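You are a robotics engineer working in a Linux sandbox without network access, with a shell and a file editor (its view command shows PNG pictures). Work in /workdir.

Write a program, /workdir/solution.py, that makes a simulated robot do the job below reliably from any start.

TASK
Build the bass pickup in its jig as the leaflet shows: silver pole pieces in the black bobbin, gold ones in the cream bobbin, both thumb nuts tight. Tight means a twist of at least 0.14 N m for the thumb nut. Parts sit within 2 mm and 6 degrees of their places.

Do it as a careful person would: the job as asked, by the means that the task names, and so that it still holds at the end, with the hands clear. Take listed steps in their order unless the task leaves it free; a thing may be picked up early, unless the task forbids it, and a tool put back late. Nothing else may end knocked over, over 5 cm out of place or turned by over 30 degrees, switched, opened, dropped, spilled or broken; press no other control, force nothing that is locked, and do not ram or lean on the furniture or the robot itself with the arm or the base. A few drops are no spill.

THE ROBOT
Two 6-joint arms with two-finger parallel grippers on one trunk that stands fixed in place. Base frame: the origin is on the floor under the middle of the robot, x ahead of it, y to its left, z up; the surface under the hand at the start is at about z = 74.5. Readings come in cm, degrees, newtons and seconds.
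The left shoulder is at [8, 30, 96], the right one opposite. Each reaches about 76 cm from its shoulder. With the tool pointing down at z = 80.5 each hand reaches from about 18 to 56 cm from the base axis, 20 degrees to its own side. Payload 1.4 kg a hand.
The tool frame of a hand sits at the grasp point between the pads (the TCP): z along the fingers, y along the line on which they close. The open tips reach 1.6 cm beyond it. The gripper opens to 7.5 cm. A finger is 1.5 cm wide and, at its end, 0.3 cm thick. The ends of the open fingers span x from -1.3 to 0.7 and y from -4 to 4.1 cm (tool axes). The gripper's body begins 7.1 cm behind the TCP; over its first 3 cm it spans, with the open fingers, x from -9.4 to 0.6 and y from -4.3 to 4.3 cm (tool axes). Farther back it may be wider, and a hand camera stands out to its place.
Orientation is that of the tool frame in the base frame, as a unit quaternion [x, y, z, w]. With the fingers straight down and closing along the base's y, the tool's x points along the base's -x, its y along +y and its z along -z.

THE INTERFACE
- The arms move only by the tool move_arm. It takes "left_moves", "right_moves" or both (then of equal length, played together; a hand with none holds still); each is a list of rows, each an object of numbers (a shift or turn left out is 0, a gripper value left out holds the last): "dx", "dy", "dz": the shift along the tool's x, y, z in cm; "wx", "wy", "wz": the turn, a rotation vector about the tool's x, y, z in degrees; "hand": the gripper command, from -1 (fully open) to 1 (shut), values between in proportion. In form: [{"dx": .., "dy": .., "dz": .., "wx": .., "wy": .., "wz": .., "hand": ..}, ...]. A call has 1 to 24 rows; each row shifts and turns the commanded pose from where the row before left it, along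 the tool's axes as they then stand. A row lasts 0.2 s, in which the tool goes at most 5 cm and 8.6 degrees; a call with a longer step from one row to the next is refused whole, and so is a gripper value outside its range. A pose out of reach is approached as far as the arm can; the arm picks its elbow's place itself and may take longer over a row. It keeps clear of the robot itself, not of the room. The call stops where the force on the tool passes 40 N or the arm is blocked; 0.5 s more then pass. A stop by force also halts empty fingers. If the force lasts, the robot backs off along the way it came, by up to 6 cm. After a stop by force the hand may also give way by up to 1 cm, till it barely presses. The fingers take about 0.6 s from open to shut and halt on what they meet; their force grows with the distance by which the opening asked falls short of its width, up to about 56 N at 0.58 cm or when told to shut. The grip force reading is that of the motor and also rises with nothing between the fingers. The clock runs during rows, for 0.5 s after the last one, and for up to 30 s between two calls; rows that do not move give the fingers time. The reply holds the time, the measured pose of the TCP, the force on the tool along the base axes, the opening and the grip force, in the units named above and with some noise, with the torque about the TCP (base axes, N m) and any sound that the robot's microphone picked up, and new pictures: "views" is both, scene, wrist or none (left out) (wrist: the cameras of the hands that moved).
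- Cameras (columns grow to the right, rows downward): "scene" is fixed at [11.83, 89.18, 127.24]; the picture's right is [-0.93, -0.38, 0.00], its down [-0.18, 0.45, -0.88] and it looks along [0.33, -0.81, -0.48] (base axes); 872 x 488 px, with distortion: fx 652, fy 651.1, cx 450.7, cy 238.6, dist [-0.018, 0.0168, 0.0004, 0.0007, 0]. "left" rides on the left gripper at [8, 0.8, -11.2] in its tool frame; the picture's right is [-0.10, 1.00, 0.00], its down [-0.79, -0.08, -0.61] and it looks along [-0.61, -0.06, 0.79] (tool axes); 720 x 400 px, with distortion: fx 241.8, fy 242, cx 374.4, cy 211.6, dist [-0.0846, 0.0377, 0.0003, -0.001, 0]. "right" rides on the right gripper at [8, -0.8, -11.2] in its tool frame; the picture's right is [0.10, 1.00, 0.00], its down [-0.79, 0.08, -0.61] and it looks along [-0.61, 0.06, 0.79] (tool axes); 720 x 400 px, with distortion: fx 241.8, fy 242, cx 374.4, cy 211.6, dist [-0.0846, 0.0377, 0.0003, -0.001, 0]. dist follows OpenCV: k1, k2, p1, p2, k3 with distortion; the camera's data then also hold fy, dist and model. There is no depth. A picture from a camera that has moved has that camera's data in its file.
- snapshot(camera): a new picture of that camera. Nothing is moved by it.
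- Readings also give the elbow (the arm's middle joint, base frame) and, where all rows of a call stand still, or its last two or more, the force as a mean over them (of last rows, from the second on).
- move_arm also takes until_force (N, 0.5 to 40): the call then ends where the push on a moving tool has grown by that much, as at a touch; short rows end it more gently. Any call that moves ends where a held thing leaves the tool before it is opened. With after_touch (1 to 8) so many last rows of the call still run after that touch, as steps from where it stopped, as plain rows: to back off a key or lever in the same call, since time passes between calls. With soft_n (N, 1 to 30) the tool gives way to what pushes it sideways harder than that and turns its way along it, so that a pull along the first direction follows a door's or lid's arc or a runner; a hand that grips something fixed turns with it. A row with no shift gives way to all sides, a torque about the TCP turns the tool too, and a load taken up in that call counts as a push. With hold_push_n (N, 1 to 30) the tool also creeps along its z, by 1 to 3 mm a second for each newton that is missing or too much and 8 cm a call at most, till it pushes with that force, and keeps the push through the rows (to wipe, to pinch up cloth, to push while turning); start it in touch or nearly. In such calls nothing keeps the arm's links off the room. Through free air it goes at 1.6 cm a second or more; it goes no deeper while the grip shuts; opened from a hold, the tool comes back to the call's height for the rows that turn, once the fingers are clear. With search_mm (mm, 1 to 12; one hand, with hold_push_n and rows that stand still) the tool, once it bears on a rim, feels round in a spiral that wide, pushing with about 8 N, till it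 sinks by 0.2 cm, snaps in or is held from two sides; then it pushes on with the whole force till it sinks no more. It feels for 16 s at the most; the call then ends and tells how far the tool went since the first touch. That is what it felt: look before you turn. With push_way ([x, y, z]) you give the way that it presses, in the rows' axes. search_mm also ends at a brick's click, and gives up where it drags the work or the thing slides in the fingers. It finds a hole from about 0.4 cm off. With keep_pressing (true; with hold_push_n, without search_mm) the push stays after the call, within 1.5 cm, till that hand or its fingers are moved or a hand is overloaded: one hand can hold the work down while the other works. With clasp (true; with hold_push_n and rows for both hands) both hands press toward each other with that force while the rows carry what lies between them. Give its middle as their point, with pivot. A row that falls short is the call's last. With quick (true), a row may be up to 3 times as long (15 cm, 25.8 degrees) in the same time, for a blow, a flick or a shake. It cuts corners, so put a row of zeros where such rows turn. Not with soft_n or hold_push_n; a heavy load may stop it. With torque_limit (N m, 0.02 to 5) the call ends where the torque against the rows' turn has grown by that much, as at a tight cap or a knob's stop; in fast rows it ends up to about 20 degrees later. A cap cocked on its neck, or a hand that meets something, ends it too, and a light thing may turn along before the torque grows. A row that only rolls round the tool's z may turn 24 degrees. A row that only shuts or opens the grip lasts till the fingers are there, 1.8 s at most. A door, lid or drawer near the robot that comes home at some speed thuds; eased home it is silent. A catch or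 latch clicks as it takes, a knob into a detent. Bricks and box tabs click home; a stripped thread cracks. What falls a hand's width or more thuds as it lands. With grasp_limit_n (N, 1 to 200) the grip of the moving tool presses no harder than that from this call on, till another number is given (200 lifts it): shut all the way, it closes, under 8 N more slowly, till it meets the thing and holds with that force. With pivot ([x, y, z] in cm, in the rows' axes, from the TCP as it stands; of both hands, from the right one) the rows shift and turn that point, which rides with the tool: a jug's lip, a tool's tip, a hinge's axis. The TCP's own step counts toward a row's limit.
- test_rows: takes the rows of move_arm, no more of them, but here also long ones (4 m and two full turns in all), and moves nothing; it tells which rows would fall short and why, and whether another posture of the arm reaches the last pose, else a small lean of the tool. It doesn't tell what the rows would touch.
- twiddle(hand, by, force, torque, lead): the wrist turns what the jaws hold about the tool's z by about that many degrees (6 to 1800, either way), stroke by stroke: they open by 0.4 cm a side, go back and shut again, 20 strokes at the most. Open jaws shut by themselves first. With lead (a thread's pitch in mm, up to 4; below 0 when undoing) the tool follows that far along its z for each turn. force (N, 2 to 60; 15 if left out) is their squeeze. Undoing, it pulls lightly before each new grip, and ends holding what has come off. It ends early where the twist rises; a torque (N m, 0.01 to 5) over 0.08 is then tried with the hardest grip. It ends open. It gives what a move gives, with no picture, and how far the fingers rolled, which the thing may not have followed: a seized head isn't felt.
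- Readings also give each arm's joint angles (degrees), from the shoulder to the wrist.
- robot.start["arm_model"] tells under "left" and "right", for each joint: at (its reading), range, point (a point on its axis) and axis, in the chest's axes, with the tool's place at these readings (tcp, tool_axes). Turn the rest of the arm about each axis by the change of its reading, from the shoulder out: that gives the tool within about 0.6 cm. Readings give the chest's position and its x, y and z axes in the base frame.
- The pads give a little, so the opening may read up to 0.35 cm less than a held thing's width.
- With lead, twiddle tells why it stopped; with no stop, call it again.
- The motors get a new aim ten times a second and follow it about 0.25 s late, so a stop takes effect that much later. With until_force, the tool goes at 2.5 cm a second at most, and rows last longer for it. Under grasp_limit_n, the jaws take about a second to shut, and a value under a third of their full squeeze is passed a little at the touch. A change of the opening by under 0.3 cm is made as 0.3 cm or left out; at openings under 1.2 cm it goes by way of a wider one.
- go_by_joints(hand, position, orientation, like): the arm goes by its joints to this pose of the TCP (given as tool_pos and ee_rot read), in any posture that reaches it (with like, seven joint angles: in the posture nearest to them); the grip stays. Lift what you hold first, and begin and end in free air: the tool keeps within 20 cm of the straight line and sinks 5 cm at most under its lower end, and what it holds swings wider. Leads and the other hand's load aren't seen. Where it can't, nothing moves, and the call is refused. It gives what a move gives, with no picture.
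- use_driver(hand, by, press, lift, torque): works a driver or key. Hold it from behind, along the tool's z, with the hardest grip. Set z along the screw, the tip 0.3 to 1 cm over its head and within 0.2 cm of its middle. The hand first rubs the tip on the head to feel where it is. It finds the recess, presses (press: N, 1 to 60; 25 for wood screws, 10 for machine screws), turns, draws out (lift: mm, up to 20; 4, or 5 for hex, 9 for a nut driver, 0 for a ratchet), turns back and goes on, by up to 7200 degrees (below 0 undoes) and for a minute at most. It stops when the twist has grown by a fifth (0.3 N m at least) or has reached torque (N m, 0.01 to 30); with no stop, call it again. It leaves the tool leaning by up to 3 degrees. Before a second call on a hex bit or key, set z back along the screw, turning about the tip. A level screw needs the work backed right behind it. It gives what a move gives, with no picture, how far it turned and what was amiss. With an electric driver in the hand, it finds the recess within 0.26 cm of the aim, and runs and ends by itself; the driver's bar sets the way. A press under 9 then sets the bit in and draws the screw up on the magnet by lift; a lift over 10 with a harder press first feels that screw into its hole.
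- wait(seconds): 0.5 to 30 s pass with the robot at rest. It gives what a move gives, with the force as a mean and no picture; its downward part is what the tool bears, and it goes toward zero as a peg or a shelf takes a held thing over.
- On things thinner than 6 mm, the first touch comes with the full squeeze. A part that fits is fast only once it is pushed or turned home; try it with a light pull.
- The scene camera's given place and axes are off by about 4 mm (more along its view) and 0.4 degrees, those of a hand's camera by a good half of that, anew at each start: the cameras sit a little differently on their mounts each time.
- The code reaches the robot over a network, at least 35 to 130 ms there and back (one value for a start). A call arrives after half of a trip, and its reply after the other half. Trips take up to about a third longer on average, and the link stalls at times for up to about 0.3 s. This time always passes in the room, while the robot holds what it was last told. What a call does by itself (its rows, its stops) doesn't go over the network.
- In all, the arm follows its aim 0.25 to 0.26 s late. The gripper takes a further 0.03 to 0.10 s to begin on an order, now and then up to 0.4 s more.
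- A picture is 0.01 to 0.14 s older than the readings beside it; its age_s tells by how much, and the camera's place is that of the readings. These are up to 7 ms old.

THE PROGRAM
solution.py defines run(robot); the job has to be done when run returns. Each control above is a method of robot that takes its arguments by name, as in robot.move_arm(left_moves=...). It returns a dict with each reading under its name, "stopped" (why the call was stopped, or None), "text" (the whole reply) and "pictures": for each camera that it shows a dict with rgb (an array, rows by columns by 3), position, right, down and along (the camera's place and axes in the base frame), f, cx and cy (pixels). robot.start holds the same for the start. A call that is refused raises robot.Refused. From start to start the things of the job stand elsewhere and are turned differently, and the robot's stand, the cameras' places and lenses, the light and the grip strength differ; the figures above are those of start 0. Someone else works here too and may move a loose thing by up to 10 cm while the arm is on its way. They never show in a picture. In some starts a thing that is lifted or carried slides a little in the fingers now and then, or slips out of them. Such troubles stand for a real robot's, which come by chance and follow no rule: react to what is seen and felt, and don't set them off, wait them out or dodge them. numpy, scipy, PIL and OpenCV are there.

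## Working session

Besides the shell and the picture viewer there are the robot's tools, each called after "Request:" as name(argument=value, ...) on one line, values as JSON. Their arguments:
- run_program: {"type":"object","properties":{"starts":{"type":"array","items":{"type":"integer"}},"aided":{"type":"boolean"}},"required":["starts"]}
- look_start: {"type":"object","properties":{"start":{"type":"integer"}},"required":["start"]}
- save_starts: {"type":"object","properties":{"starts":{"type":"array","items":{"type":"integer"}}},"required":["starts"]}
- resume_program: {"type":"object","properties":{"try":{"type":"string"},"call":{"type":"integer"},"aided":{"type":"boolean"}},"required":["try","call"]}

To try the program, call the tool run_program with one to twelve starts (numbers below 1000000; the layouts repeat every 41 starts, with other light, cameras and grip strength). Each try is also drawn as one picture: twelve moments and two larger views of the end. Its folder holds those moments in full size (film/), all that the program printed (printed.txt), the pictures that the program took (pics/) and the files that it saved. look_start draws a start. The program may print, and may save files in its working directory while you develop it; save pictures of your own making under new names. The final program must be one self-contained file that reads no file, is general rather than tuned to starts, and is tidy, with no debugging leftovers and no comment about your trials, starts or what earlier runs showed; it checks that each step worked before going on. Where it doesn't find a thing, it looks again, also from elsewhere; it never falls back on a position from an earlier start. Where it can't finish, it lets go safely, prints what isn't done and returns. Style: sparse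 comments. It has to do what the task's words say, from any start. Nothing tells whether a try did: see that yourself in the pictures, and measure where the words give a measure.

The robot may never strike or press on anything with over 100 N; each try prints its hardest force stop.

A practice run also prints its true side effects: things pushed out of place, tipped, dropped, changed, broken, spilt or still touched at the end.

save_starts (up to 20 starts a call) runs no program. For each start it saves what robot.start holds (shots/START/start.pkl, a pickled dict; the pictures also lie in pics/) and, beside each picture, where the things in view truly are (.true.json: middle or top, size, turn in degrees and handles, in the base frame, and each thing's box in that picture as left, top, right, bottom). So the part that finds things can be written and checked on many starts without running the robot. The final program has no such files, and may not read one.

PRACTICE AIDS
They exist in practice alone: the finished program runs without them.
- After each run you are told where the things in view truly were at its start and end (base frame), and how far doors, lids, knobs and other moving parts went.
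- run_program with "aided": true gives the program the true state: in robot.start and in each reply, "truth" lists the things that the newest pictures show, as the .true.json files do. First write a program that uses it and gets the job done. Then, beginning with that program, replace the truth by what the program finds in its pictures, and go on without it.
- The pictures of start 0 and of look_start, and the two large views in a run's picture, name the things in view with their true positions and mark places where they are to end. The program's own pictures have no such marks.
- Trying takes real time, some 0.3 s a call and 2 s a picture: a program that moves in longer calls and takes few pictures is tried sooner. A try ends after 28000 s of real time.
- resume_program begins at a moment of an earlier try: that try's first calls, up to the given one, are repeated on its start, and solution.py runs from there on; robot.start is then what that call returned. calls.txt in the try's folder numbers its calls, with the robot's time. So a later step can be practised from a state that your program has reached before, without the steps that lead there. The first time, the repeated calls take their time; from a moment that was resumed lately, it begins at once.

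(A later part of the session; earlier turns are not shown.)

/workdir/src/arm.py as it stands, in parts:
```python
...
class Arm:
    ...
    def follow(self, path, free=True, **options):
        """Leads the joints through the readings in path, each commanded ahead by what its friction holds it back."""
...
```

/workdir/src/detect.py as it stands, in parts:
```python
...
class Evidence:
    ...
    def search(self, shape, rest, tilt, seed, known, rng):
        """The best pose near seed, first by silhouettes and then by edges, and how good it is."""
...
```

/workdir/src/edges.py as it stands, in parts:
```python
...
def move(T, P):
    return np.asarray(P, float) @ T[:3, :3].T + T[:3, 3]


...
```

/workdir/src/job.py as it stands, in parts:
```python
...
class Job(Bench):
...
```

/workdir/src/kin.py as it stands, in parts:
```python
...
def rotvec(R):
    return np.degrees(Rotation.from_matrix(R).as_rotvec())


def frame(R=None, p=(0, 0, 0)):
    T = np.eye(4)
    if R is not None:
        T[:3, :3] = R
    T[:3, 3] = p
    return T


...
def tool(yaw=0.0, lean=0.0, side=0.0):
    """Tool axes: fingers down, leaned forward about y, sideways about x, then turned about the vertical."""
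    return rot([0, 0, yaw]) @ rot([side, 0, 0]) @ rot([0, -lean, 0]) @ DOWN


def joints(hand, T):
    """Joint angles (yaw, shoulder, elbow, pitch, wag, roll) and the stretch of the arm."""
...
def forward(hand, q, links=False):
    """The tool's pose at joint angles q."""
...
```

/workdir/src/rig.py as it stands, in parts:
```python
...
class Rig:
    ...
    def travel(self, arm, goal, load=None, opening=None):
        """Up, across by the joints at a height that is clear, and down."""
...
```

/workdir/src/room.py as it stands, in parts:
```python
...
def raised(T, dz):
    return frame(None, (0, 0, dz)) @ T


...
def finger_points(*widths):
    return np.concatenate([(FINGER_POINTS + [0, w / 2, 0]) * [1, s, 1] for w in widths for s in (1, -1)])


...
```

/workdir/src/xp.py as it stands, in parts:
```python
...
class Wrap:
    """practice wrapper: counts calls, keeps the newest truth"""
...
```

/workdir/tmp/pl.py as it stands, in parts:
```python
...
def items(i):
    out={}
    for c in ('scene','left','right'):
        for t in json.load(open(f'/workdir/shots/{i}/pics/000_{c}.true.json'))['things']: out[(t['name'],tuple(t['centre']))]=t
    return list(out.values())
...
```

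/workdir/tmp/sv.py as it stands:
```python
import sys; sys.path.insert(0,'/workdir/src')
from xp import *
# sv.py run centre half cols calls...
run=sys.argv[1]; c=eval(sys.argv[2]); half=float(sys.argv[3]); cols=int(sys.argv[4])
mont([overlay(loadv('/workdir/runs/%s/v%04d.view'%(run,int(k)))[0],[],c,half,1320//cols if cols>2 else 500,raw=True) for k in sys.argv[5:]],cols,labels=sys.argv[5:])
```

```bash
cd /workdir; ./lg 053_start2 | head -75 | cut -c1-170
```

```text
== 053_start2
found cover [  9.91 -14.8    1.  ] [ 0. -0.  1.] 0.00 TRUE[-0.01 -0.    0.  ] t0 y-15 #44
found bobbin [9.09 9.01 0.71] [ 0.   -0.02  1.  ] 0.74 TRUE[ 0.01 -0.01 -0.11] t0 y-87 #44
found bobbin [ 1.2  19.01  0.66] [ 0.08 -0.01  1.  ] -0.47 TRUE[ 0.   -0.01 -0.06] t0 y-7 #44
found nut [-9.24  0.94  1.02] [0.29 0.96 0.08] 0.00 TRUE[-0.06 -0.04  0.08] t90 y-17 #44
found nut [ -0.08 -30.35   1.04] [0.65 0.76 0.05] 0.00 TRUE[-0.02  0.05  0.06] t90 y-41 #44
found pole [-10.21  28.53   1.09] [-0.  0.  1.] -0.60 TRUE[ 0.01 -0.03  0.01] t0 y-34 #44
found pole [-11.71 -17.6    1.1 ] [-0.  0.  1.] -0.87 TRUE[ 0.01 -0.    0.  ] t0 y77 #44
found pole [-11.11  19.83   1.07] [ 0. -0.  1.] 0.56 TRUE[ 0.01 -0.03  0.03] t0 y19 #44
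found pole [-13.31 -19.99   1.09] [-0. -0.  1.] -0.81 TRUE[ 0.01 -0.01  0.01] t0 y16 #44
found pole [-1.45 34.02  0.2 ] [-0.  0.  1.] 0.62 TRUE[ 0.05 -0.02  0.  ] t0 y29 #44
found pole [-5.11 -6.3   1.07] [-0.  0.  1.] 0.49 TRUE[ 0.01 -0.    0.03] t0 y7 #44
found pole [-19.57   9.75   0.14] [-0.  0.  1.] 0.54 TRUE[ 0.07 -0.05  0.06] t0 y30 #44
found pole [ -6.73 -32.18  -0.41] [0.01 1.   0.01] -0.47 TRUE[ 0.03 -0.02  0.01] t90 y89 #44
stud [-0.01 -6.1   2.95] 0.524185738137639 [(array([0. , 0. , 2.8]), -90.0)]
stud [-0.03  6.08  2.95] 0.5126216872726357 [(array([0. , 0. , 2.8]), -90.0)]
>>> cream bobbin
found bobbin [9.13 8.99 0.67] [ 0.   -0.01  1.  ] 0.88 TRUE[-0.03  0.01 -0.07] t0 y-87 #57
route bobbin [9.13 8.99 0.67] left cost 4.7 direct inf to [-25.63   0.12  -0.25] [0. 0. 1.] G [-29.36 -29.36 -86.48] [ 0.   -0.73  1.37]
  refit bobbin share 0.76 [-0.02 -0.06  0.03  0.01  0.01 -0.  ] [109] TRUE[-0.04 -0.01 -0.07] t0 y-87 #59
  off [ 0.48  1.27  0.11 -0.43  0.34 -3.5 ] [-23.15  59.82  58.    22.79  14.69  27.5 ]
  refit bobbin share 0.71 [ 0.02 -0.    0.03  0.05 -0.01 -0.  ] [118] TRUE[-0.09 -0.   -0.07] t0 y-87 #61
  off [-0.31 -0.68 -0.1   0.19 -0.18  0.27] [-22.97  63.02  59.88  19.77  14.8   27.5 ]
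  refit bobbin share 0.71 [-0.03 -0.01  0.14 -0.    0.01  0.  ] [119] TRUE[-0.09 -0.01 -0.07] t0 y-87 #63
  off [-0.17 -0.33  0.02  0.07 -0.09  0.17] [-23.08  62.87  59.82  19.43  14.81  27.6 ]
  refit bobbin share 0.72 [-0.06  0.02 -0.1  -0.   -0.   -0.  ] [118] TRUE[-0.09 -0.01 -0.07] t0 y-87 #65
  off [-0.09  0.04 -0.08 -0.04 -0.04  0.14] [-23.18  62.78  59.91  18.92  14.81  27.6 ]
  paleness 0.88 -> 0.75
  closed 2.1 2.2
  refit bobbin share 0.65 [-0.03 -0.04 -0.11 -0.02  0.06  0.  ] [122] TRUE[-0.06 -0.07  0.03] t0 y-87 #67
  in hand [ 0.15 -0.02  1.4 ] [-0.61  0.   -0.79]
carry cost [0.52]
  held bobbin shares [0.68 0.26 0.23] [ 0.07 -0.17 -0.12  0.    0.    0.  ] 99 TRUE[0.02 0.17 0.16] t2 y-30 #71
  lower [ 0.51 -0.01 -0.09 -0.04  0.2  -0.06]
  held bobbin shares [0.67 0.27 0.24] [ 0.05  0.01 -0.01  0.   -0.   -0.  ] 96 TRUE[0.   0.2  0.14] t1 y-30 #73
  lower [ 0.21 -0.29 -0.13 -0.    0.06  0.  ]
found bobbin [-25.64   0.38  -0.22] [-0.08  0.06  0.99] 0.79 TRUE[ 0.04  0.02 -0.08] t0 y-30 #80
route bobbin [-25.64   0.38  -0.22] right cost 0.8 direct 0.8 to [0.62 0.45 3.92] [-0.17 -0.04  0.98] G [  0. -25.   0.] [-0.39  0.    2.01]
  refit bobbin share 0.58 [ 0.21  0.22  1.07 -0.03  0.23  0.01] [0] TRUE[ 0.07 -0.2  -0.09] t0 y-30 #84
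  off [ 0.33  0.09  1.39  0.02  0.29 -2.19] [ 50.91  33.64 101.04  47.91  21.6   96.6 ]
  refit bobbin share 0.50 [ 0.25  0.26  0.14 -0.02  0.03  0.01] [0] TRUE[ 0.09 -0.23 -0.09] t0 y-30 #86
  off [ 0.26 -0.01 -0.12  0.06 -0.03 -0.06] [ 51.09  36.71 101.54  44.83  21.99  98.19]
  refit bobbin share 0.50 [ 0.17  0.28 -0.37  0.07 -0.07  0.  ] [0] TRUE[ 0.01 -0.16 -0.1 ] t0 y-30 #88
  off [ 0.03  0.42 -0.44  0.11 -0.18 -0.23] [ 50.73  37.47 102.22  43.03  22.12  98.3 ]
  refit bobbin share 0.50 [ 0.27  0.3   0.3  -0.02 -0.01  0.  ] [0] TRUE[ 0.03 -0.15 -0.1 ] t0 y-30 #90
  off [ 0.19  0.42  0.22 -0.03 -0.06 -0.11] [ 50.23  37.67 102.24  42.95  22.41  98.39]
  paleness 0.79 -> 0.60
  closed 4.59 4.7
  refit bobbin share 0.47 [0.27 0.27 0.14 0.12 0.19 0.  ] [0] TRUE[ 0.01 -0.14 -0.  ] t0 y-30 #92
  in hand [0.49 0.02 2.1 ] [-0.41 -0.   -0.91]
carry cost [0.37]
!! stopped stopped in row 4 (right hand): the held thing left the tool; the commanded pose is now the measured one 94
Trying again: stopped in row 4 (right hand): the held thing left the tool; the commanded pose is now the measured one
found bobbin [-26.34   0.35  -0.26] [ 0.04 -0.04  1.  ] 0.77 TRUE[ 0.04 -0.05 -0.04] t0 y-47 #102
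route bobbin [-26.34   0.35  -0.26] right cost 1.2 direct 1.2 to [0.62 0.45 3.92] [-0.17 -0.04  0.98] G [  0. -30.   0.] [-0.47  0.    1.96]
  refit bobbin share 0.64 [-0.49 -0.39  0.41  0.04 -0.01 -0.  ] [55] TRUE[ 0.   -0.04 -0.04] t0 y-47 #104
  off [-0.47 -0.47  0.19  0.1  -0.12 -1.98] [ 44.47  31.37 107.68  38.5   36.09  85.8 ]
  refit bobbin share 0.68 [-0.33 -0.32  0.13  0.05  0.04 -0.01] [54] TRUE[-0.04 -0.07 -0.02] t0 y-47 #106
  off [-0.51 -0.21  0.16 -0.02 -0.01 -0.03] [ 44.73  33.89 108.95  34.74  35.42  85.89]
  refit bobbin share 0.68 [-0.17 -0.2  -0.    0.02  0.02 -0.01] [50] TRUE[-0.06 -0.09 -0.01] t0 y-47 #108
  off [-0.35 -0.07  0.03 -0.12  0.03 -0.1 ] [ 45.    35.1  109.08  33.38  34.9   85.9 ]
  paleness 0.77 -> 0.76
  closed 4.59 4.7
  refit bobbin share 0.69 [-0.1  -0.19  0.09  0.08  0.1  -0.01] [51] TRUE[-0.04 -0.09  0.1 ] t0 y-47 #110
  in hand [0.54 0.02 2.06] [-0.51 -0.01 -0.86]
carry cost [0.55]
  held bobbin shares [0.73 0.2  0.19] [0.03 0.96 0.03 0.01 0.   0.01] 286 TRUE[-0.01 -0.02 -0.03] t9 y1 #114
  held bobbin shares [0.63 0.21 0.18] [-0.01 -0.14 -0.05 -0.   -0.    0.  ] 273 TRUE[-0.02 -0.02 -0.05] t9 y0 #116
  held bobbin shares [0.53 0.2  0.25] [-0.03 -1.38  0.14 -0.02 -0.   -0.01] 278 TRUE[-0.   -0.04 -0.07] t9 y0 #118
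  in jig [ 0.13 -0.58  0.07 -0.16  0.17  0.38] [0.2  0.64 0.45 0.6  0.36 0.33] TRUE[-0.01 -0.06 -0.03] t0 y0 #126
Trying again: the bobbin is not down in its place
route bobbin [1.01 0.16 3.33] right cost 1.5 direct 1.5 to [0.62 0.45 3.92] [-0.17 -0.04  0.98] G [  0. -35.   0.] [-0.53  0.    1.93]
  refit bobbin share 0.67 [ 0.11 -0.12  0.31  0.03  0.01  0.  ] [214] TRUE[-0.04 -0.07 -0.04] t0 y0 #128
  off [-0.07  0.54  0.61 -0.36  0.2  -2.33] [ 34.34  53.8   61.42  32.22 -17.09 -31.7 ]
  refit bobbin share 0.67 [ 0.04  0.01  0.15  0.01 -0.01  0.  ] [283] TRUE[-0.06 -0.06 -0.04] t0 y0 #130
```

```bash
cd /workdir; ./lg 053_start2 | sed -n 76,125p | cut -c1-150; ./lg 053_start0 | sed -n 17,62p | grep -v -E "refit|off" | cut -c1-150; ls runs/053_start2/*.view | sed -n 40,70p | xargs -n1 basename | tr '\n' ' '
```

```text
  off [-0.15  0.11  0.33 -0.   -0.    0.01] [ 34.66  55.31  64.2   28.39 -16.71 -31.7 ]
  refit bobbin share 0.64 [ 0.17  0.37  0.06  0.05 -0.01  0.01] [258] TRUE[-0.1  -0.05  0.05] t2 y0 #132
  off [ 0.19  0.5  -0.14  0.04 -0.02  0.08] [ 34.53  56.1   64.99  26.69 -16.49 -31.1 ]
  paleness 0.76 -> 0.66
  closed 4.59 4.7
  refit bobbin share 0.63 [0.03 0.21 0.71 0.01 0.1  0.  ] [255] TRUE[-0.12 -0.06  0.05] t1 y1 #134
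  in hand [0.57 0.02 1.83] [-0.58 -0.   -0.81]
carry cost [0.89]
  held bobbin shares [0.62 0.24 0.17] [-0.02  0.35 -0.02  0.01  0.    0.  ] 316 TRUE[-0.02 -0.05  0.02] t9 y-1 #137
  held bobbin shares [0.67 0.25 0.23] [-0.03  0.26 -0.04  0.   -0.   -0.  ] 257 TRUE[-0.03 -0.05 -0.01] t9 y-1 #139
  held bobbin shares [0.61 0.23 0.21] [ 0.06  0.06  0.08  0.   -0.01 -0.  ] 213 TRUE[-0.09  0.01 -0.01] t9 y-1 #141
  in jig [ 0.06 -0.   -0.49 -0.3   0.17  0.42] [0.19 0.61 0.41 0.56 0.29 0.25] TRUE[ 0.03 -0.06 -0.07] t0 y0 #149
Trying again: the bobbin is not down in its place
route bobbin [0.87 0.16 3.37] left cost 2.2 direct 2.2 to [0.62 0.45 3.92] [-0.17 -0.04  0.98] G [  0. -40.   0.] [-0.6   0.    1.89]
  refit bobbin share 0.59 [ 0.02 -0.29  0.2   0.03  0.01 -0.  ] [195] TRUE[ 0.   -0.07 -0.07] t0 y0 #152
  off [ 0.12  0.33  0.38 -0.84 -0.3  -2.44] [-35.31  48.44  72.11  20.63  20.4   34.7 ]
  refit bobbin share 0.60 [ 0.08 -0.21  0.23 -0.    0.   -0.  ] [255] TRUE[ 0.01 -0.07 -0.07] t0 y0 #154
  off [ 0.24  0.59 -0.02 -0.84 -0.24 -0.4 ] [-35.65  50.1   74.23  16.72  21.09  35.3 ]
  refit bobbin share 0.59 [ 0.05 -0.1   0.2   0.02  0.01  0.  ] [234] TRUE[-0.01 -0.08 -0.07] t0 y0 #156
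  off [ 0.12  0.53  0.06 -0.74 -0.17 -0.32] [-35.84  50.04  74.18  16.81  21.49  35.5 ]
  refit bobbin share 0.59 [ 0.04 -0.05  0.03 -0.   -0.01 -0.  ] [237] TRUE[-0.01 -0.07 -0.06] t0 y0 #158
  off [ 0.24  0.47  0.04 -0.75 -0.17 -0.31] [-35.8   50.07  74.13  16.84  21.41  35.59]
  refit bobbin share 0.60 [-0.02 -0.09 -0.08  0.01  0.   -0.  ] [231] TRUE[-0.02 -0.08 -0.06] t0 y0 #160
  off [ 0.15  0.75 -0.1  -0.81 -0.09 -0.38] [-35.9   50.07  74.12  16.63  21.81  35.6 ]
  refit bobbin share 0.57 [-0.    0.09  0.06 -0.    0.   -0.  ] [243] TRUE[-0.01 -0.08 -0.06] t0 y0 #162
  off [-0.02  0.59 -0.05 -0.67 -0.18 -0.19] [-35.89  50.08  74.42  16.62  21.71  35.6 ]
  refit bobbin share 0.57 [ 0.03 -0.02  0.13 -0.    0.   -0.  ] [244] TRUE[-0.01 -0.08 -0.05] t0 y0 #164
  off [-0.06  0.54  0.06 -0.64 -0.2  -0.18] [-35.93  50.03  74.49  16.68  21.79  35.6 ]
  refit bobbin share 0.56 [ 0.02  0.    0.05  0.   -0.   -0.  ] [246] TRUE[-0.02 -0.08 -0.05] t0 y0 #166
  off [-0.02  0.53  0.12 -0.64 -0.21 -0.18] [-35.9   50.07  74.48  16.69  21.7   35.6 ]
  paleness 0.66 -> 0.78
  closed 0.0 4.7
Trying again: the bobbin was missed by the fingers
Trying again: a bobbin is lost
On the way to a viewpoint: the arm fell short
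Trying again: no bobbin is to be found
Trying again: no bobbin is to be found
Trying again: no bobbin is to be found
<<< cream bobbin False call 752 t 1021 cpu 239 11:50
>>> cream bobbin
found bobbin [7.82 4.69 0.66] [0.05 0.01 1.  ] 0.76 TRUE[-0.02  0.01 -0.06] t0 y9 #61
route bobbin [7.82 4.69 0.66] left cost 0.6 direct 0.6 to [0.63 0.46 3.92] [-0.17 -0.04  0.98] G [  0. -30.   0.] [-0.47  0.    1.96]
  paleness 0.76 -> 0.57
  closed 4.58 4.7
  in hand [ 0.49 -0.04  1.97] [-0.5   0.   -0.86]
carry cost [0.55]
  held bobbin shares [0.73 0.23 0.18] [ 0.17 -2.97 -0.51  0.03  0.    0.01] 268 TRUE[-0.07  0.03 -0.05] t13 y1 #72
  held bobbin shares [0.64 0.2  0.22] [-0.13 -0.45 -0.14 -0.    0.   -0.  ] 271 TRUE[-0.08 -0.07  0.02] t10 y1 #74
  held bobbin shares [0.62 0.19 0.18] [-0.12  0.2  -0.01  0.   -0.    0.  ] 274 TRUE[-0.05  0.01  0.02] t9 y1 #76
  in jig [ -0.15 -10.36   0.4    0.01  -0.02   0.2 ] [0.42 0.72 0.4  0.75 0.45 0.47] TRUE[ 0.01 -0.07 -0.05] t11 y0 #84
Trying again: the bobbin is not down in its place
route bobbin [ 1.19 -0.03  3.15] left cost 0.7 direct 0.7 to [0.63 0.46 3.92] [-0.17 -0.04  0.98] G [  0. -20.   0.] [-0.3   0.    2.07]
  paleness 0.57 -> 0.63
  closed 4.58 4.7
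  in hand [ 0.33 -0.03  2.06] [-0.34 -0.   -0.94]
carry cost [0.12]
  held bobbin shares [0.68 0.21 0.26] [ 0.03 -1.4   0.46  0.01 -0.   -0.  ] 257 TRUE[-0.04  0.    0.02] t11 y0 #95
  held bobbin shares [0.69 0.19 0.3 ] [ 0.15 -0.07  0.07 -0.    0.   -0.  ] 273 TRUE[-0.04  0.04  0.01] t10 y0 #97
  held bobbin shares [0.62 0.17 0.34] [ 0.1   0.23  0.03 -0.    0.   -0.  ] 278 TRUE[-0.05  0.01 -0.03] t10 y0 #99
  in jig [-0.03  0.05  0.02 -0.05 -0.03 -0.01] [0.79 0.79 0.6  0.52 0.39 0.42] TRUE[-0.03 -0.07 -0.04] t0 y0 #107
<<< cream bobbin True call 107 t 166 cpu 44 11:32
>>> black bobbin
found bobbin [-10.9   20.01   0.63] [-0.01  0.01  1.  ] -0.77 TRUE[ 0.   -0.01 -0.03] t0 y-11 #111
route bobbin [-10.9   20.01   0.63] left cost 0.5 direct 0.5 to [-1.75  0.46  3.92] [-0.17 -0.04  0.98] G [  0. -25.   0.] [-0.39  0.    2.01]
  paleness -0.77 -> -0.74
v0088.view v0090.view v0092.view v0100.view v0102.view v0104.view v0106.view v0108.view v0110.view v0114.view v0116.view v0118.view v0124.view v0126.view v0128.view v0130.view v0132.view v0134.view v0137.view v0139.view v0141.view v0147.view v0149.view v0152.view v0154.view v0156.view v0158.view v0160.view v0162.view v0164.view v0166.view 
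```

```bash
cd /workdir; python3 tmp/sv.py 053_start2 "(1,0,3.2)" 7 4 114 116 118 124 126 128 130 132
```

```text
(no output)
```

View /workdir/tmp/m.png

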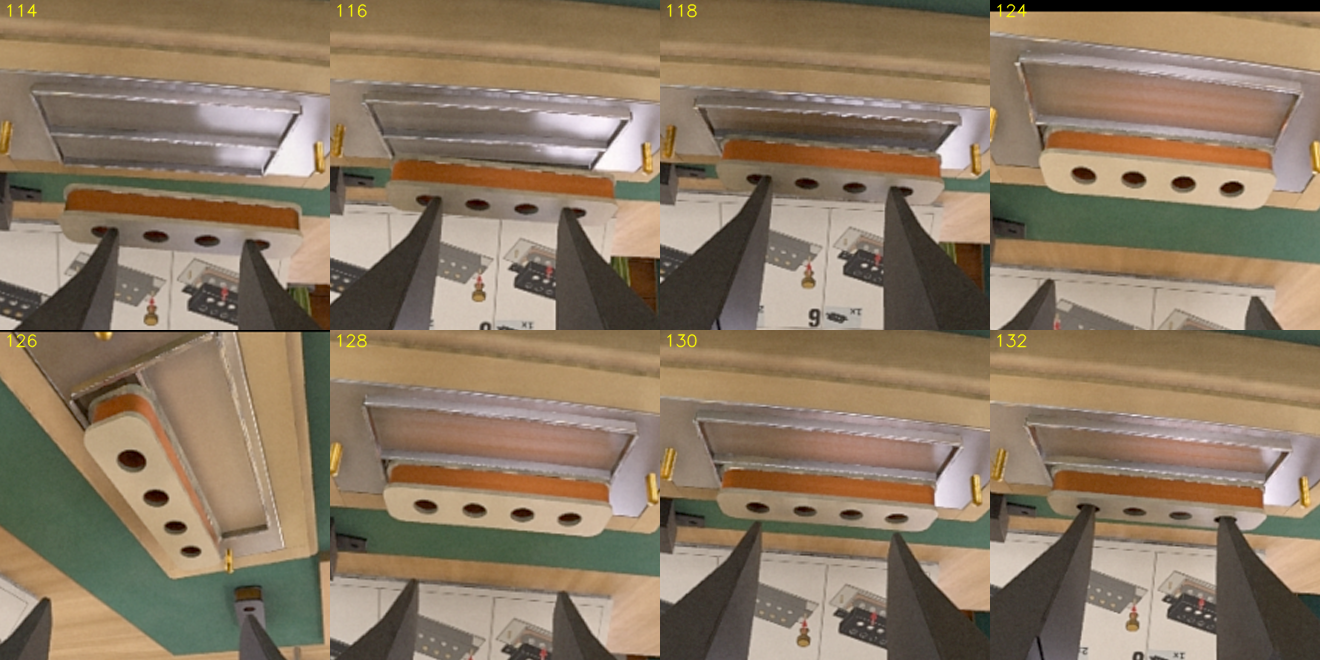

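```bash
cd /workdir; ./lg 053_start8 | grep -n "Trying" ; ./lg 053_start8 | awk '/cannot be reached/{c++} {a[NR]=$0} /Trying again/{for(i=NR-7;i<=NR;i++)print a[i]; print "--"}' | cut -c1-170 | head -60
```

```text
123:Trying again: the pole cannot be reached
129:Trying again: the pole cannot be reached
150:Trying again: the pole was missed by the fingers
155:Trying again: the pole cannot be reached
  in jig [-0.06 -0.02  0.   -0.01  0.03 -0.01] [0.32 0.31] TRUE[-0.05  0.06  0.03] t0 y-80 #216
<<< gold pole 3 True call 216 t 299 cpu 55 11:36
>>> gold pole 4
found pole [-15.76 -18.77  -0.46] [-1.   -0.05 -0.01] -0.59 TRUE[ 0.06 -0.03  0.06] t90 y2 #220
route pole [-15.76 -18.77  -0.46] left cost 6.4 direct inf to [-9.62 -3.09  1.1 ] [0. 0. 1.] G [ 0. 45.  0.] [1.21 0.   1.04]
  refit pole share 0.50 [-0.    0.01  1.18 -0.01 -0.03  0.  ] [225] TRUE[0.07 0.   0.06] t90 y2 #222
  off [-1.06 -1.47  1.45 -0.34 -0.17 -3.64] [-63.48  33.1  108.6   13.9   39.21  58.2 ]
Trying again: the pole cannot be reached
--
  off [-1.06 -1.47  1.45 -0.34 -0.17 -3.64] [-63.48  33.1  108.6   13.9   39.21  58.2 ]
Trying again: the pole cannot be reached
found pole [-15.75 -18.75  -0.45] [ 1.    0.06 -0.  ] -0.47 TRUE[ 0.05 -0.05  0.05] t90 y2 #229
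route pole [-15.75 -18.75  -0.45] left cost 6.2 direct inf to [-9.62 -3.09  1.1 ] [0. 0. 1.] G [ 0. 45.  0.] [1.21 0.   1.04]
  refit pole share 0.51 [ 0.   -0.02 -0.35 -0.04 -0.04  0.  ] [248] TRUE[ 0.09 -0.01  0.05] t90 y2 #231
  off [-1.16 -1.9   0.28 -0.29  0.12 -3.57] [-63.47  33.72 107.2   15.59  38.61  59.  ]
Refused: it found no way there; nothing moved
Trying again: the pole cannot be reached
--
  off [ 0.89  0.77 -0.24 -0.04  0.2  -0.63] [-48.    51.58  78.02  45.64  -0.7   50.5 ]
  refit pole share 0.57 [ 0.   -0.02  0.19 -0.02 -0.03 -0.  ] [228] TRUE[0.07 0.01 0.06] t90 y2 #251
  off [ 0.87  0.72  0.04 -0.1   0.11 -0.63] [-47.89  51.63  78.01  45.69  -0.79  50.3 ]
  refit pole share 0.57 [-0.    0.   -0.38  0.   -0.01 -0.  ] [223] TRUE[0.07 0.02 0.06] t90 y2 #253
  off [ 0.86  0.74 -0.62 -0.11  0.13 -0.61] [-48.05  51.63  77.98  45.66  -0.71  50.61]
  paleness -0.41 -> -0.79
  closed 0.0 0.95
Trying again: the pole was missed by the fingers
--
  paleness -0.41 -> -0.79
  closed 0.0 0.95
Trying again: the pole was missed by the fingers
found pole [-15.76 -19.08  -0.44] [-1.   -0.05 -0.  ] -0.49 TRUE[ 0.06 -0.02  0.04] t90 y2 #261
route pole [-15.76 -19.08  -0.44] left cost 6.8 direct inf to [-9.62 -3.09  1.1 ] [0. 0. 1.] G [ 0. 45.  0.] [1.21 0.   1.04]
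  refit pole share 0.54 [ 0.   -0.02  0.07 -0.05 -0.05  0.  ] [270] TRUE[0.1  0.03 0.04] t90 y2 #263
  off [ 1.4  -0.03 -0.72 -0.45  0.21 -4.24] [-63.85  32.38 108.6   13.31  39.62  60.4 ]
Trying again: the pole cannot be reached
--
```

```bash
cd /workdir; ./lg 053 "touch|peck|on rim" 125 | awk '{printf "%s\n",$0}' | sed -e 's/  */ /g' | head -90
```

```text
== 053_start0
 touch 0.59
 on rim [0.51 0. ] [ 0.01 -0.02 -0. 0.17 0.02 0.55] TRUE[-0.09 0.05 0.01] t1 y13 #150
 peck left 0.02 d1 0.09 felt 0.09 seen 0.10 share 0.51 T [ 0.02 -0.16 1.68 0.01 -0. -0.09] TRUE[-0.03 -0.02 -0.09] t0 y1
 on rim [0.6 0.59] [ 0.03 -0.04 0. 0.05 -0.03 0.09] TRUE[-0.09 0.01 -0.09] t0 y13 #160
 peck left 0.02 d1 0.30 felt 0.65 seen 0.65 share 0.00 T [ 0.05 -0.43 2.76 0.07 -0.01 -0.65] TRUE[-0.03 0.08 -0.69] t0 y1
 touch 0.04
 on rim [0.46 0.46] [ 0.01 0.01 -0. -0.01 -0.02 0.01] TRUE[-0. -0.04 0.01] t1 y-67 #187
 peck left 0.03 d1 0.36 felt 0.99 seen 0.99 share 0.00 T [ 0.16 0.15 0.18 -0.02 0.09 -0.99] TRUE[-0.03 -0.02 -0.69] t1 y-
 touch 0.10
 on rim [0.55 0.52] [-0.05 0.01 0. 0.02 -0.01 0.07] TRUE[ 0.03 -0.06 0.01] t0 y45 #227
 peck left 0.06 d1 0.12 felt 0.69 seen 0.69 share 0.00 T [-0.12 0.13 0.09 -0.02 0.07 -0.69] TRUE[-0.03 0.08 -0.69] t1 y4
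 touch -0.01
 on rim [0.69 0.69] [-0.05 -0. 0. -0.03 -0.01 -0.04] TRUE[0.03 0.03 0.01] t1 y28 #267
 peck left 0.04 d1 0.38 felt 0.60 seen 0.60 share 0.00 T [ 0.01 2.33 3.8 -0.02 -0.01 -0.6 ] TRUE[-0.03 -0.02 -0.59] t3 y3
 touch 0.17
 on rim [0.6 0.57] [ 0.03 -0.04 -0. -0.11 -0.07 0.1 ] TRUE[-0.01 0.05 -0.01] t1 y84 #309
 peck left 0.03 d1 0.11 felt 0.08 seen -0.06 share 0.23 T [-0.23 0.34 -0.29 -0.05 0.02 -0.08] TRUE[-0.08 -0. -0.11] t0 y
 on rim [0.34 0.32] [ 0.05 -0.03 -0. -0.1 -0.03 0.08] TRUE[ 0.07 0. -0.11] t0 y85 #318
 peck left 0.04 d1 0.06 felt -0.08 seen -0.11 share 0.38 T [-0.42 -0.17 0.77 0.05 0.06 0.08] TRUE[ 0.12 0.1 -0.01] t1 
 on rim [0.43 0.44] [-0.01 -0.02 0. 0.06 0.05 -0.07] TRUE[ 0.01 -0.02 -0.01] t1 y86 #327
 peck left 0.02 d1 0.43 felt 0.62 seen 0.56 share 0.00 T [-1.08 0.47 0.77 -0.05 -0.03 -0.62] TRUE[-0.08 -0. -0.61] t1 y8
 touch 0.10
 on rim [0.44 0.45] [-0.01 0.02 0. -0.02 0.06 0.08] TRUE[ 0. -0.07 -0. ] t0 y-50 #361
 peck left 0.04 d1 0.41 felt 0.79 seen 0.79 share 0.00 T [ 0.88 0.05 -4.86 -0.06 0.06 -0.79] TRUE[-0.08 -0. -0.81] t0 y-
 touch 0.06
 on rim [0.66 0.66] [ 0.03 -0.03 -0. -0.01 0.04 0.05] TRUE[-0.01 0.03 -0.01] t1 y-84 #398
 peck left 0.01 d1 0.22 felt 0.59 seen 0.61 share 0.62 T [ 0.52 1.29 1.36 -0.04 0.01 -0.59] TRUE[-0.07 -0. -0.61] t1 y-
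 touch 0.04
 on rim [0.64 0.64] [-0.01 -0.04 -0. 0.03 0.02 0.03] TRUE[-0.05 0.02 -0.01] t1 y66 #442
 peck left 0.04 d1 0.14 felt 0.89 seen 0.89 share 0.00 T [-0.02 -0.09 0.07 -0.02 -0.03 -0.89] TRUE[-0.07 -0. -0.91] t0 y6
 peck left 0.03 d1 0.08 felt 0.06 seen 0.04 share 0.64 T [-0.16 0.23 0.11 0.05 0.09 -0.06] TRUE[ 0.11 0.1 -0. ] t0 y0
 on rim [0.65 0.65] [ 0.04 -0.01 -0.06 -0.03 -0. 0.02] TRUE[0.08 0.01 0.04] t0 y0 #489
 peck left 0.04 d1 0.17 felt 0.54 seen 0.55 share 0.63 T [ 0.25 0.06 0.11 -0.05 0.07 -0.54] TRUE[ 0.01 0.1 -0.5 ] t0 y0
 touch 0.26
 on rim [0.54 0.53] [ 0.05 0.09 -0. 0.01 -0.05 0.18] TRUE[-0.06 0.1 0. ] t3 y65 #535
 peck left 0.02 d1 0.25 felt 0.60 seen 0.68 share 0.55 T [ 0.49 -0.47 0.24 0.04 -0.03 -0.6 ] TRUE[ 0.01 0.02 -0.6 ] t0 y6
 touch 0.09
 on rim [0.5 0.5] [ 0.05 -0.03 -0. -0. 0.01 0.05] TRUE[ 0.05 -0.11 -0. ] t2 y44 #754
 peck left 0.04 d1 0.35 felt 0.57 seen 0.67 share 0.43 T [ 0.67 1.33 0.59 -0.11 0. -0.57] TRUE[ 0.01 -0.22 -0.6 ] t1 y4
== 053_start1
== 053_start2
== 053_start8
 touch 0.31
 on rim [0.34 0.33] [ 0.04 0.03 -0. -0.02 -0.1 0.25] TRUE[-0.02 -0. 0.01] t1 y-56 #122
 peck left 0.01 d1 0.28 felt 0.56 seen 0.56 share 0.00 T [ 0.25 1.11 0.4 -0.01 -0. -0.56] TRUE[-0.07 -0.02 -0.59] t1 y-
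 touch 0.00
 on rim [0.67 0.67] [-0.04 0.01 0. 0.01 -0.01 0.01] TRUE[ 0.04 -0.02 0.01] t1 y23 #155
 peck left 0.13 d1 0.14 felt 0.71 seen 0.71 share 0.00 T [ 0.31 0.92 -8.65 -0.02 0.07 -0.71] TRUE[-0.06 -0.02 -0.69] t1 y1
 touch 0.31
 on rim [0.45 0.24] [ 0.07 0.02 -0. 0. -0.11 0.3 ] TRUE[0.09 0.07 0.02] t2 y-82 #197
 peck left 0.04 d1 0.24 felt 0.58 seen 0.58 share 0.00 T [ 0.39 2.32 2.95 -0.06 -0.02 -0.58] TRUE[-0.05 0.08 -0.58] t2 y-
 touch 0.14
 on rim [0.35 0.56] [ 0. 0.02 -0. -0.1 -0.04 0.13] TRUE[-0.01 -0.01 0.01] t1 y32 #306
 peck left 0.02 d1 0.30 felt 0.78 seen 0.77 share 0.41 T [-0.33 -0.29 -1.16 -0.08 -0.02 -0.78] TRUE[-0.05 -0.12 -0.77] t1 y3
 touch 0.61
 on rim [0.36 0. ] [-0.03 0.01 0. 0.09 0.08 0.59] TRUE[ 0.03 -0.06 -0. ] t2 y-3 #341
 peck left 0.01 d1 0.33 felt 0.71 seen 0.71 share 0.00 T [ 1.59 2.16 -2.58 -0. 0. -0.71] TRUE[ 0.01 -0.02 -0.7 ] t3 y-
 touch 0.08
 on rim [0.43 0.43] [ 0.02 0.01 -0. 0.01 -0.03 0.04] TRUE[0.02 0.08 0. ] t1 y42 #376
 peck left 0.02 d1 0.43 felt 0.71 seen 0.71 share 0.00 T [ 0.47 2.15 3.91 0. -0.05 -0.71] TRUE[ 0.01 -0.02 -0.7 ] t2 y4
 touch 0.12
 on rim [0.43 0.43] [-0.01 0.01 0. 0. 0.01 0.03] TRUE[-0.01 -0.06 0. ] t2 y87 #408
 peck left 0.04 d1 0.41 felt 0.70 seen 0.69 share 0.00 T [ 0.94 2.52 -5.46 -0.01 0.01 -0.7 ] TRUE[ 0.01 -0.02 -0.7 ] t3 y8
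 touch 0.09
 on rim [0.59 0.59] [-0.02 0.01 0. -0.01 0. 0.03] TRUE[0.03 0.02 0. ] t1 y-20 #442
 peck left 0.01 d1 0.49 felt 0.81 seen 0.81 share 0.00 T [ 0.31 0.82 -2.41 -0.01 -0.02 -0.81] TRUE[ 0.01 -0.02 -0.8 ] t1 y-
 peck left 0.04 d1 0.35 felt 0.63 seen 0.65 share 0.54 T [ 0.28 0.7 0.02 -0.1 0.02 -0.63] TRUE[-0.1 -0. -0.6] t1 y0 #4
 touch 0.08
 on rim [0.44 0.44] [-0.1 0.15 0. -0.02 -0.03 0.01] TRUE[0.08 0.02 0. ] t1 y-54 #509
 peck left 0.03 d1 0.52 felt 0.58 seen 0.61 share 0.49 T [-0.58 1.11 -0.53 -0.07 -0.07 -0.58] TRUE[ 0.01 -0.1 -0.6 ] t0 y-
 touch 0.27
 on rim [0.58 0.58] [-0.12 0.01 0. -0.01 0.04 0.19] TRUE[ 0.05 -0.2 -0. ] t1 y21 #708
 peck left 0.09 d1 0.20 felt 0.53 seen 0.64 share 0.50 T [-0.86 1.32 0.54 -0.01 0.05 -0.53] TRUE[-0. -0.1 -0.5] t1 y21 #
```

```bash
cd /workdir; cat > solution.py <<'E'
import sys
sys.path.insert(0,'/workdir/src')
from xp import *
def rows_to(a,T):
    d=inv(a)@T
    return dict(zip(("dx", "dy", "dz", "wx", "wy", "wz"), np.r_[d[:3,3],rotvec(d[:3,:3])].round(2).tolist()))
def run(robot):
    x=Wrap(robot); j=Job(x); arm=j.use('left')
    T=forward('left',[-63.48,33.1,108.6,13.9,39.21,58.2]); print(T, [c[:3,3] for c in forward('left',[-63.48,33.1,108.6,13.9,39.21,58.2],True)[1]])
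    for dz in (0,-2,-3.6,-5):
        G=raised(T,dz); print(dz,joints('left',G)); r=robot.test_rows(left_moves=[rows_to(arm.command,raised(T,8)),rows_to(raised(T,8),G)]); print({k:v for k,v in r.items() if k!='pictures'})
    j.travel(arm,inv(j.board)@raised(T,0))
    for k in range(5):
        arm.follow([joints('left',raised(T,-k))[0]],free=False); print(k,arm.q,joints('left',raised(T,-k))[0],[l for l in arm.reply['text'].split('\n') if not l.startswith(('left_','right_','chest','time'))])
    sys.stdout=x.out
E
./lg 053 "held pole" 110 | sed -e 's/  */ /g' | head -24
```

```text
== 053_start0
 held pole shares [0. 0. 0.37] [-0.01 0.12 -0. -0.28 -0.04 0.51] 347 TRUE[ 0.05 -0.02 0.53] t0 y12 #
 held pole shares [0.69 0.58 0. ] [ 0.01 0.13 0. -0.03 0.01 -0.02] 340 TRUE[0.07 0.05 0.51] t1 y12 #145
 held pole shares [0.49 0.42 0.3 ] [-0. 0.05 -0. -0. -0.02 -0. ] 324 TRUE[-0.06 0.03 0.08] t1 y13 #
 held pole shares [0.52 0.57 0.31] [ 0.01 0.08 0. -0.01 0.01 -0. ] 312 TRUE[-0.16 0.08 -0.08] t1 y13 #
 held pole shares [0.52 0.57 0.53] [ 0. 0.15 0. 0.01 -0.02 0.01] 288 TRUE[ 0.04 -0.04 0.06] t1 y-69 
 held pole shares [0.44 0.39 0.24] [-0. 0.06 -0. -0.02 -0.02 -0.01] 272 TRUE[ 0.02 -0.07 -0.04] t0 y-69 
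 held pole shares [0.52 0.65 0. ] [-0.01 0.07 -0. -0.15 0. 0.25] 272 TRUE[ 0.05 -0.08 0.3 ] t1 y-67 
 held pole shares [0.48 0.36 0. ] [ 0.01 0.17 0. -0.01 -0.01 -0.01] 292 TRUE[-0.02 -0.03 0.08] t2 y45 #
 held pole shares [0.62 0.6 0.41] [-0.02 0.11 -0.01 -0.01 -0. -0. ] 282 TRUE[0.05 0.02 0.08] t1 y45 #223
 held pole shares [0.59 0.61 0. ] [-0.01 0.04 -0.01 0. 0. 0. ] 277 TRUE[-0.03 -0.03 0.01] t0 y45 #
 held pole shares [0.64 0.52 0.58] [ 0.02 0.1 0.01 -0.02 -0.02 -0.01] 320 TRUE[ 0.05 -0.03 -0.04] t0 y26 #
 held pole shares [0.69 0.58 0. ] [ 0.01 0.07 0.01 -0.01 -0.03 -0.01] 280 TRUE[ 0.03 -0.05 0.01] t1 y27 #
 held pole shares [0.72 0. 0. ] [0. 0.1 0. 0. 0.01 0. ] 275 TRUE[0.04 0.04 0.05] t1 y28 #269
 held pole shares [0.63 0.41 0.32] [ 0.02 0.17 -0.01 0.01 0. 0.01] 454 TRUE[-0.07 -0.12 0.05] t1 y86 #
 held pole shares [0.6 0.41 0.36] [ 0. 0.13 -0. -0. -0.01 -0. ] 439 TRUE[-0.08 -0.07 0.06] t0 y86 #
 held pole shares [0.59 0.3 0.35] [ 0.01 -0.03 -0.01 0. -0.01 0. ] 409 TRUE[ 0.02 -0. 0.02] t1 y84 #
 held pole shares [0.35 0.16 0.17] [-0.01 -0.11 0.01 -0. -0.02 -0. ] 413 TRUE[ 0.07 0.03 -0.07] t0 y85 #
 held pole shares [0.43 0.26 0.25] [ 0.03 0.03 -0.02 -0. 0.01 -0. ] 412 TRUE[ 0.01 -0.01 0. ] t1 y86 #
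 held pole shares [0.59 0.43 0.22] [ 0.01 0.19 -0. 0.03 -0.03 0.01] 255 TRUE[-0.03 -0.03 0.04] t0 y-47 
 held pole shares [0.72 0.3 0.34] [-0. 0.22 0. 0. -0.01 -0. ] 252 TRUE[ 0.05 -0.08 0.08] t0 y-47 
 held pole shares [0.73 0.47 0.57] [-0.03 0.01 0.01 -0. 0.02 0. ] 234 TRUE[-0.02 -0.08 0.02] t0 y-50 
 held pole shares [0.6 0.53 0.29] [ 0. 0.16 -0. 0.01 -0.01 0.01] 371 TRUE[-0.03 0.01 0.04] t1 y-84 
 held pole shares [0.66 0.36 0.38] [-0.02 0.16 0.01 0. 0. -0. ] 357 TRUE[0. 0.05 0.01] t1 y-84 #39
```

Request:
run_program(starts=[8])

```text
start 8: the program crashed; ended at 9 s after 9 calls; force stops 0; side effects: none; picture: runs/054_start8/film.png
truly, at the start (base frame, cm): wound bobbin middle [36.6, 36.3, 76.0], turned 155.0 degrees; pole piece middle [46.3, 25.4, 76.5], turned 81.0 degrees; pole piece middle [39.2, 7.7, 76.5], turned -17.0 degrees; pole piece middle [38.5, 28.6, 76.5], turned 32.0 degrees; pole piece middle [40.1, 41.4, 76.5], turned 112.0 degrees; wound bobbin middle [58.5, 16.9, 76.0], turned 75.0 degrees; pole piece middle [33.8, -3.8, 75.0], turned 92.0 degrees; pole piece middle [37.0, -5.8, 76.5], turned -1.0 degrees; pole piece middle [39.7, -4.0, 76.5], turned 123.0 degrees; pole piece middle [41.6, 26.0, 76.5], turned -90.0 degrees; bass pickup cover middle [53.5, -5.6, 76.4], turned 66.0 degrees; thumb nut middle [40.1, 17.1, 76.4], turned -177.0 degrees; thumb nut middle [48.8, -16.1, 76.0], turned -89.0 degrees; pickup baseplate middle [49.5, 15.0, 78.2], turned -90.0 degrees; pickup kit board middle [49.5, 15.0, 76.1], turned -90.0 degrees; piano eighth octave c key middle [62.6, -47.5, 72.7], slid to -0.0 (shut 0.0, open 1.0)
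truly, at the end (base frame, cm): wound bobbin middle [36.6, 36.3, 76.0], turned 155.0 degrees; pole piece middle [46.3, 25.4, 76.5], turned 81.0 degrees; pole piece middle [39.2, 7.7, 76.5], turned -17.0 degrees; pole piece middle [38.5, 28.6, 76.5], turned 32.0 degrees; pole piece middle [40.1, 41.4, 76.5], turned 112.0 degrees; wound bobbin middle [58.5, 16.9, 76.0], turned 75.0 degrees; pole piece middle [33.8, -3.8, 75.0], turned 92.0 degrees; pole piece middle [37.0, -5.8, 76.5], turned -1.0 degrees; pole piece middle [39.7, -4.0, 76.5], turned 123.0 degrees; pole piece middle [41.6, 26.0, 76.5], turned -90.0 degrees; bass pickup cover middle [53.5, -5.6, 76.4], turned 66.0 degrees; thumb nut middle [40.1, 17.1, 76.4], turned -177.0 degrees; thumb nut middle [48.8, -16.1, 76.0], turned -89.0 degrees; pickup baseplate middle [49.5, 15.0, 78.2], turned -90.0 degrees; pickup kit board middle [49.5, 15.0, 76.1], turned -90.0 degrees
truly, parts that move: piano eighth octave c key slides from 0 (shut) to 10 (open) mm: -0 at the start, -0 to -0 on the way, -0 at the end
Traceback (most recent call last):
  File "solution.py", line 12, in run
    j.travel(arm,inv(j.board)@raised(T,0))
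    ~~~~~~~~^^^^^^^^^^^^^^^^^^^^^^^^^^^^^^
  File "/workdir/src/rig.py", line 52, in travel
    raise Trouble(stopped)
rig.Trouble: the arm fell short
```

```bash
cd /workdir; ./lg 054 . 600
```

```text
== 054_start8
[[-0.7  -0.04  0.71 32.26]
 [-0.06  1.   -0.   -5.57]
 [-0.71 -0.05 -0.71 81.02]
 [ 0.    0.    0.    1.  ]] [array([ 6., 30., 96.]), array([ 6.89, 28.21, 96.  ]), array([ 13.33,  15.31, 118.12]), array([ 22.21,  -2.49, 102.61]), array([23.58, -5.23, 95.87]), array([23.58, -5.23, 95.87])]
0 (array([-63.48,  33.1 , 108.6 ,  13.9 ,  39.21,  58.2 ]), np.float64(34.94076801936462))
{'stopped': None, 'text': "left hand would fall short: row 2 (row 2: the arm would meet the robot's body; short by 3.4 cm and 0.0 degrees; no clear posture reaches the last pose from here; it does with the tool turned by [-11.0, -1.0, -11.0] degrees about the base axes)", 'left hand would fall short': "row 2 (row 2: the arm would meet the robot's body; short by 3.4 cm and 0.0 degrees; no clear posture reaches the last pose from here; it does with the tool turned by [-11.0, -1.0, -11.0] degrees about the base axes)"}
-2 (array([-63.48,  35.89, 109.57,  10.14,  39.21,  58.2 ]), np.float64(34.61831250735792))
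{'stopped': None, 'text': "left hand would fall short: row 2 (row 2: the arm would meet the robot's body; short by 5.4 cm and 0.0 degrees; no clear posture reaches the last pose from here; it does with the tool turned by [-11.0, -1.0, -11.0] degrees about the base axes)", 'left hand would fall short': "row 2 (row 2: the arm would meet the robot's body; short by 5.4 cm and 0.0 degrees; no clear posture reaches the last pose from here; it does with the tool turned by [-11.0, -1.0, -11.0] degrees about the base axes)"}
-3.6 (array([-63.48,  38.28, 110.1 ,   7.22,  39.21,  58.2 ]), np.float64(34.44189010081076))
{'stopped': None, 'text': "left hand would fall short: row 2 (row 2: the arm would meet the robot's body; short by 7.0 cm and 0.0 degrees; another posture of the arm reaches the last pose)", 'left hand would fall short': "row 2 (row 2: the arm would meet the robot's body; short by 7.0 cm and 0.0 degrees; another posture of the arm reaches the last pose)"}
-5 (array([-63.48,  40.48, 110.38,   4.75,  39.21,  58.2 ]), np.float64(34.3479693354375))
{'stopped': None, 'text': "left hand would fall short: row 2 (row 2: the arm would meet the robot's body; short by 8.4 cm and 0.0 degrees; another posture of the arm reaches the last pose)", 'left hand would fall short': "row 2 (row 2: the arm would meet the robot's body; short by 8.4 cm and 0.0 degrees; another posture of the arm reaches the last pose)"}
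```

```bash
cd /workdir; cat > solution.py <<'E'
import sys,re
sys.path.insert(0,'/workdir/src')
from xp import *
def rows_to(a,T):
    d=inv(a)@T
    return dict(zip(("dx", "dy", "dz", "wx", "wy", "wz"), np.r_[d[:3,3],rotvec(d[:3,:3])].round(2).tolist()))
def run(robot):
    x=Wrap(robot); j=Job(x); arm=j.use('left')
    for y in (0,14,30,48):
      for yaw,lean in ((0,0),(0,25),(0,45),(0,60),(-50,20),(-50,50),(50,20),(-90,0),(90,0),(0,-25)):
        A=frame(tool(yaw,lean),(42,y,84)); B=frame(tool(yaw,lean),(42,y,77)); C=frame(tool(yaw,lean),(12,y,77))
        r=robot.test_rows(left_moves=[rows_to(arm.command,A),rows_to(A,B),rows_to(B,C)])['text']
        m=re.search(r'row 3: ([^;]*); short by ([\d.]+) cm',r)
        if m and 'row 1' not in r and 'row 2' not in r:
            C[0,3]+=float(m[2]); P=move(C,np.r_[BODY_POINTS,finger_points(7.5)]); d=np.linalg.norm(np.maximum(np.maximum(P-BEAM[1],np.array(BEAM[0])-P),0),axis=1); k=d.argmin()
            q,s=joints('left',C)
            print(y,yaw,lean,m[1][:40],'x %.1f'%C[0,3],'dist %.1f'%d[k],np.r_[BODY_POINTS,finger_points(7.5)][k],P[k],q.round())
        else: print(y,yaw,lean,r[:80])
    sys.stdout=x.out
E
```

```text
(no output)
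```

Request:
run_program(starts=[8])

```text
start 8: the program ran to its end; ended at 7 s after 43 calls; force stops 0; side effects: none; picture: runs/055_start8/film.png
truly, at the start (base frame, cm): wound bobbin middle [36.6, 36.3, 76.0], turned 155.0 degrees; pole piece middle [46.3, 25.4, 76.5], turned 81.0 degrees; pole piece middle [39.2, 7.7, 76.5], turned -17.0 degrees; pole piece middle [38.5, 28.6, 76.5], turned 32.0 degrees; pole piece middle [40.1, 41.4, 76.5], turned 112.0 degrees; wound bobbin middle [58.5, 16.9, 76.0], turned 75.0 degrees; pole piece middle [33.8, -3.8, 75.0], turned 92.0 degrees; pole piece middle [37.0, -5.8, 76.5], turned -1.0 degrees; pole piece middle [39.7, -4.0, 76.5], turned 123.0 degrees; pole piece middle [41.6, 26.0, 76.5], turned -90.0 degrees; bass pickup cover middle [53.5, -5.6, 76.4], turned 66.0 degrees; thumb nut middle [40.1, 17.1, 76.4], turned -177.0 degrees; thumb nut middle [48.8, -16.1, 76.0], turned -89.0 degrees; pickup baseplate middle [49.5, 15.0, 78.2], turned -90.0 degrees; pickup kit board middle [49.5, 15.0, 76.1], turned -90.0 degrees; piano eighth octave c key middle [62.6, -47.5, 72.7], slid to -0.0 (shut 0.0, open 1.0)
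truly, at the end (base frame, cm): wound bobbin middle [36.6, 36.3, 76.0], turned 155.0 degrees; pole piece middle [46.3, 25.4, 76.5], turned 81.0 degrees; pole piece middle [39.2, 7.7, 76.5], turned -17.0 degrees; pole piece middle [38.5, 28.6, 76.5], turned 32.0 degrees; pole piece middle [40.1, 41.4, 76.5], turned 112.0 degrees; wound bobbin middle [58.5, 16.9, 76.0], turned 75.0 degrees; pole piece middle [33.8, -3.8, 75.0], turned 92.0 degrees; pole piece middle [37.0, -5.8, 76.5], turned -1.0 degrees; pole piece middle [39.7, -4.0, 76.5], turned 123.0 degrees; pole piece middle [41.6, 26.0, 76.5], turned -90.0 degrees; bass pickup cover middle [53.5, -5.6, 76.4], turned 66.0 degrees; thumb nut middle [40.1, 17.1, 76.4], turned -177.0 degrees; thumb nut middle [48.8, -16.1, 76.0], turned -89.0 degrees; pickup baseplate middle [49.5, 15.0, 78.2], turned -90.0 degrees; pickup kit board middle [49.5, 15.0, 76.1], turned -90.0 degrees
truly, parts that move: piano eighth octave c key slides from 0 (shut) to 10 (open) mm: -0 at the start, -0 to -0 on the way, -0 at the end
```

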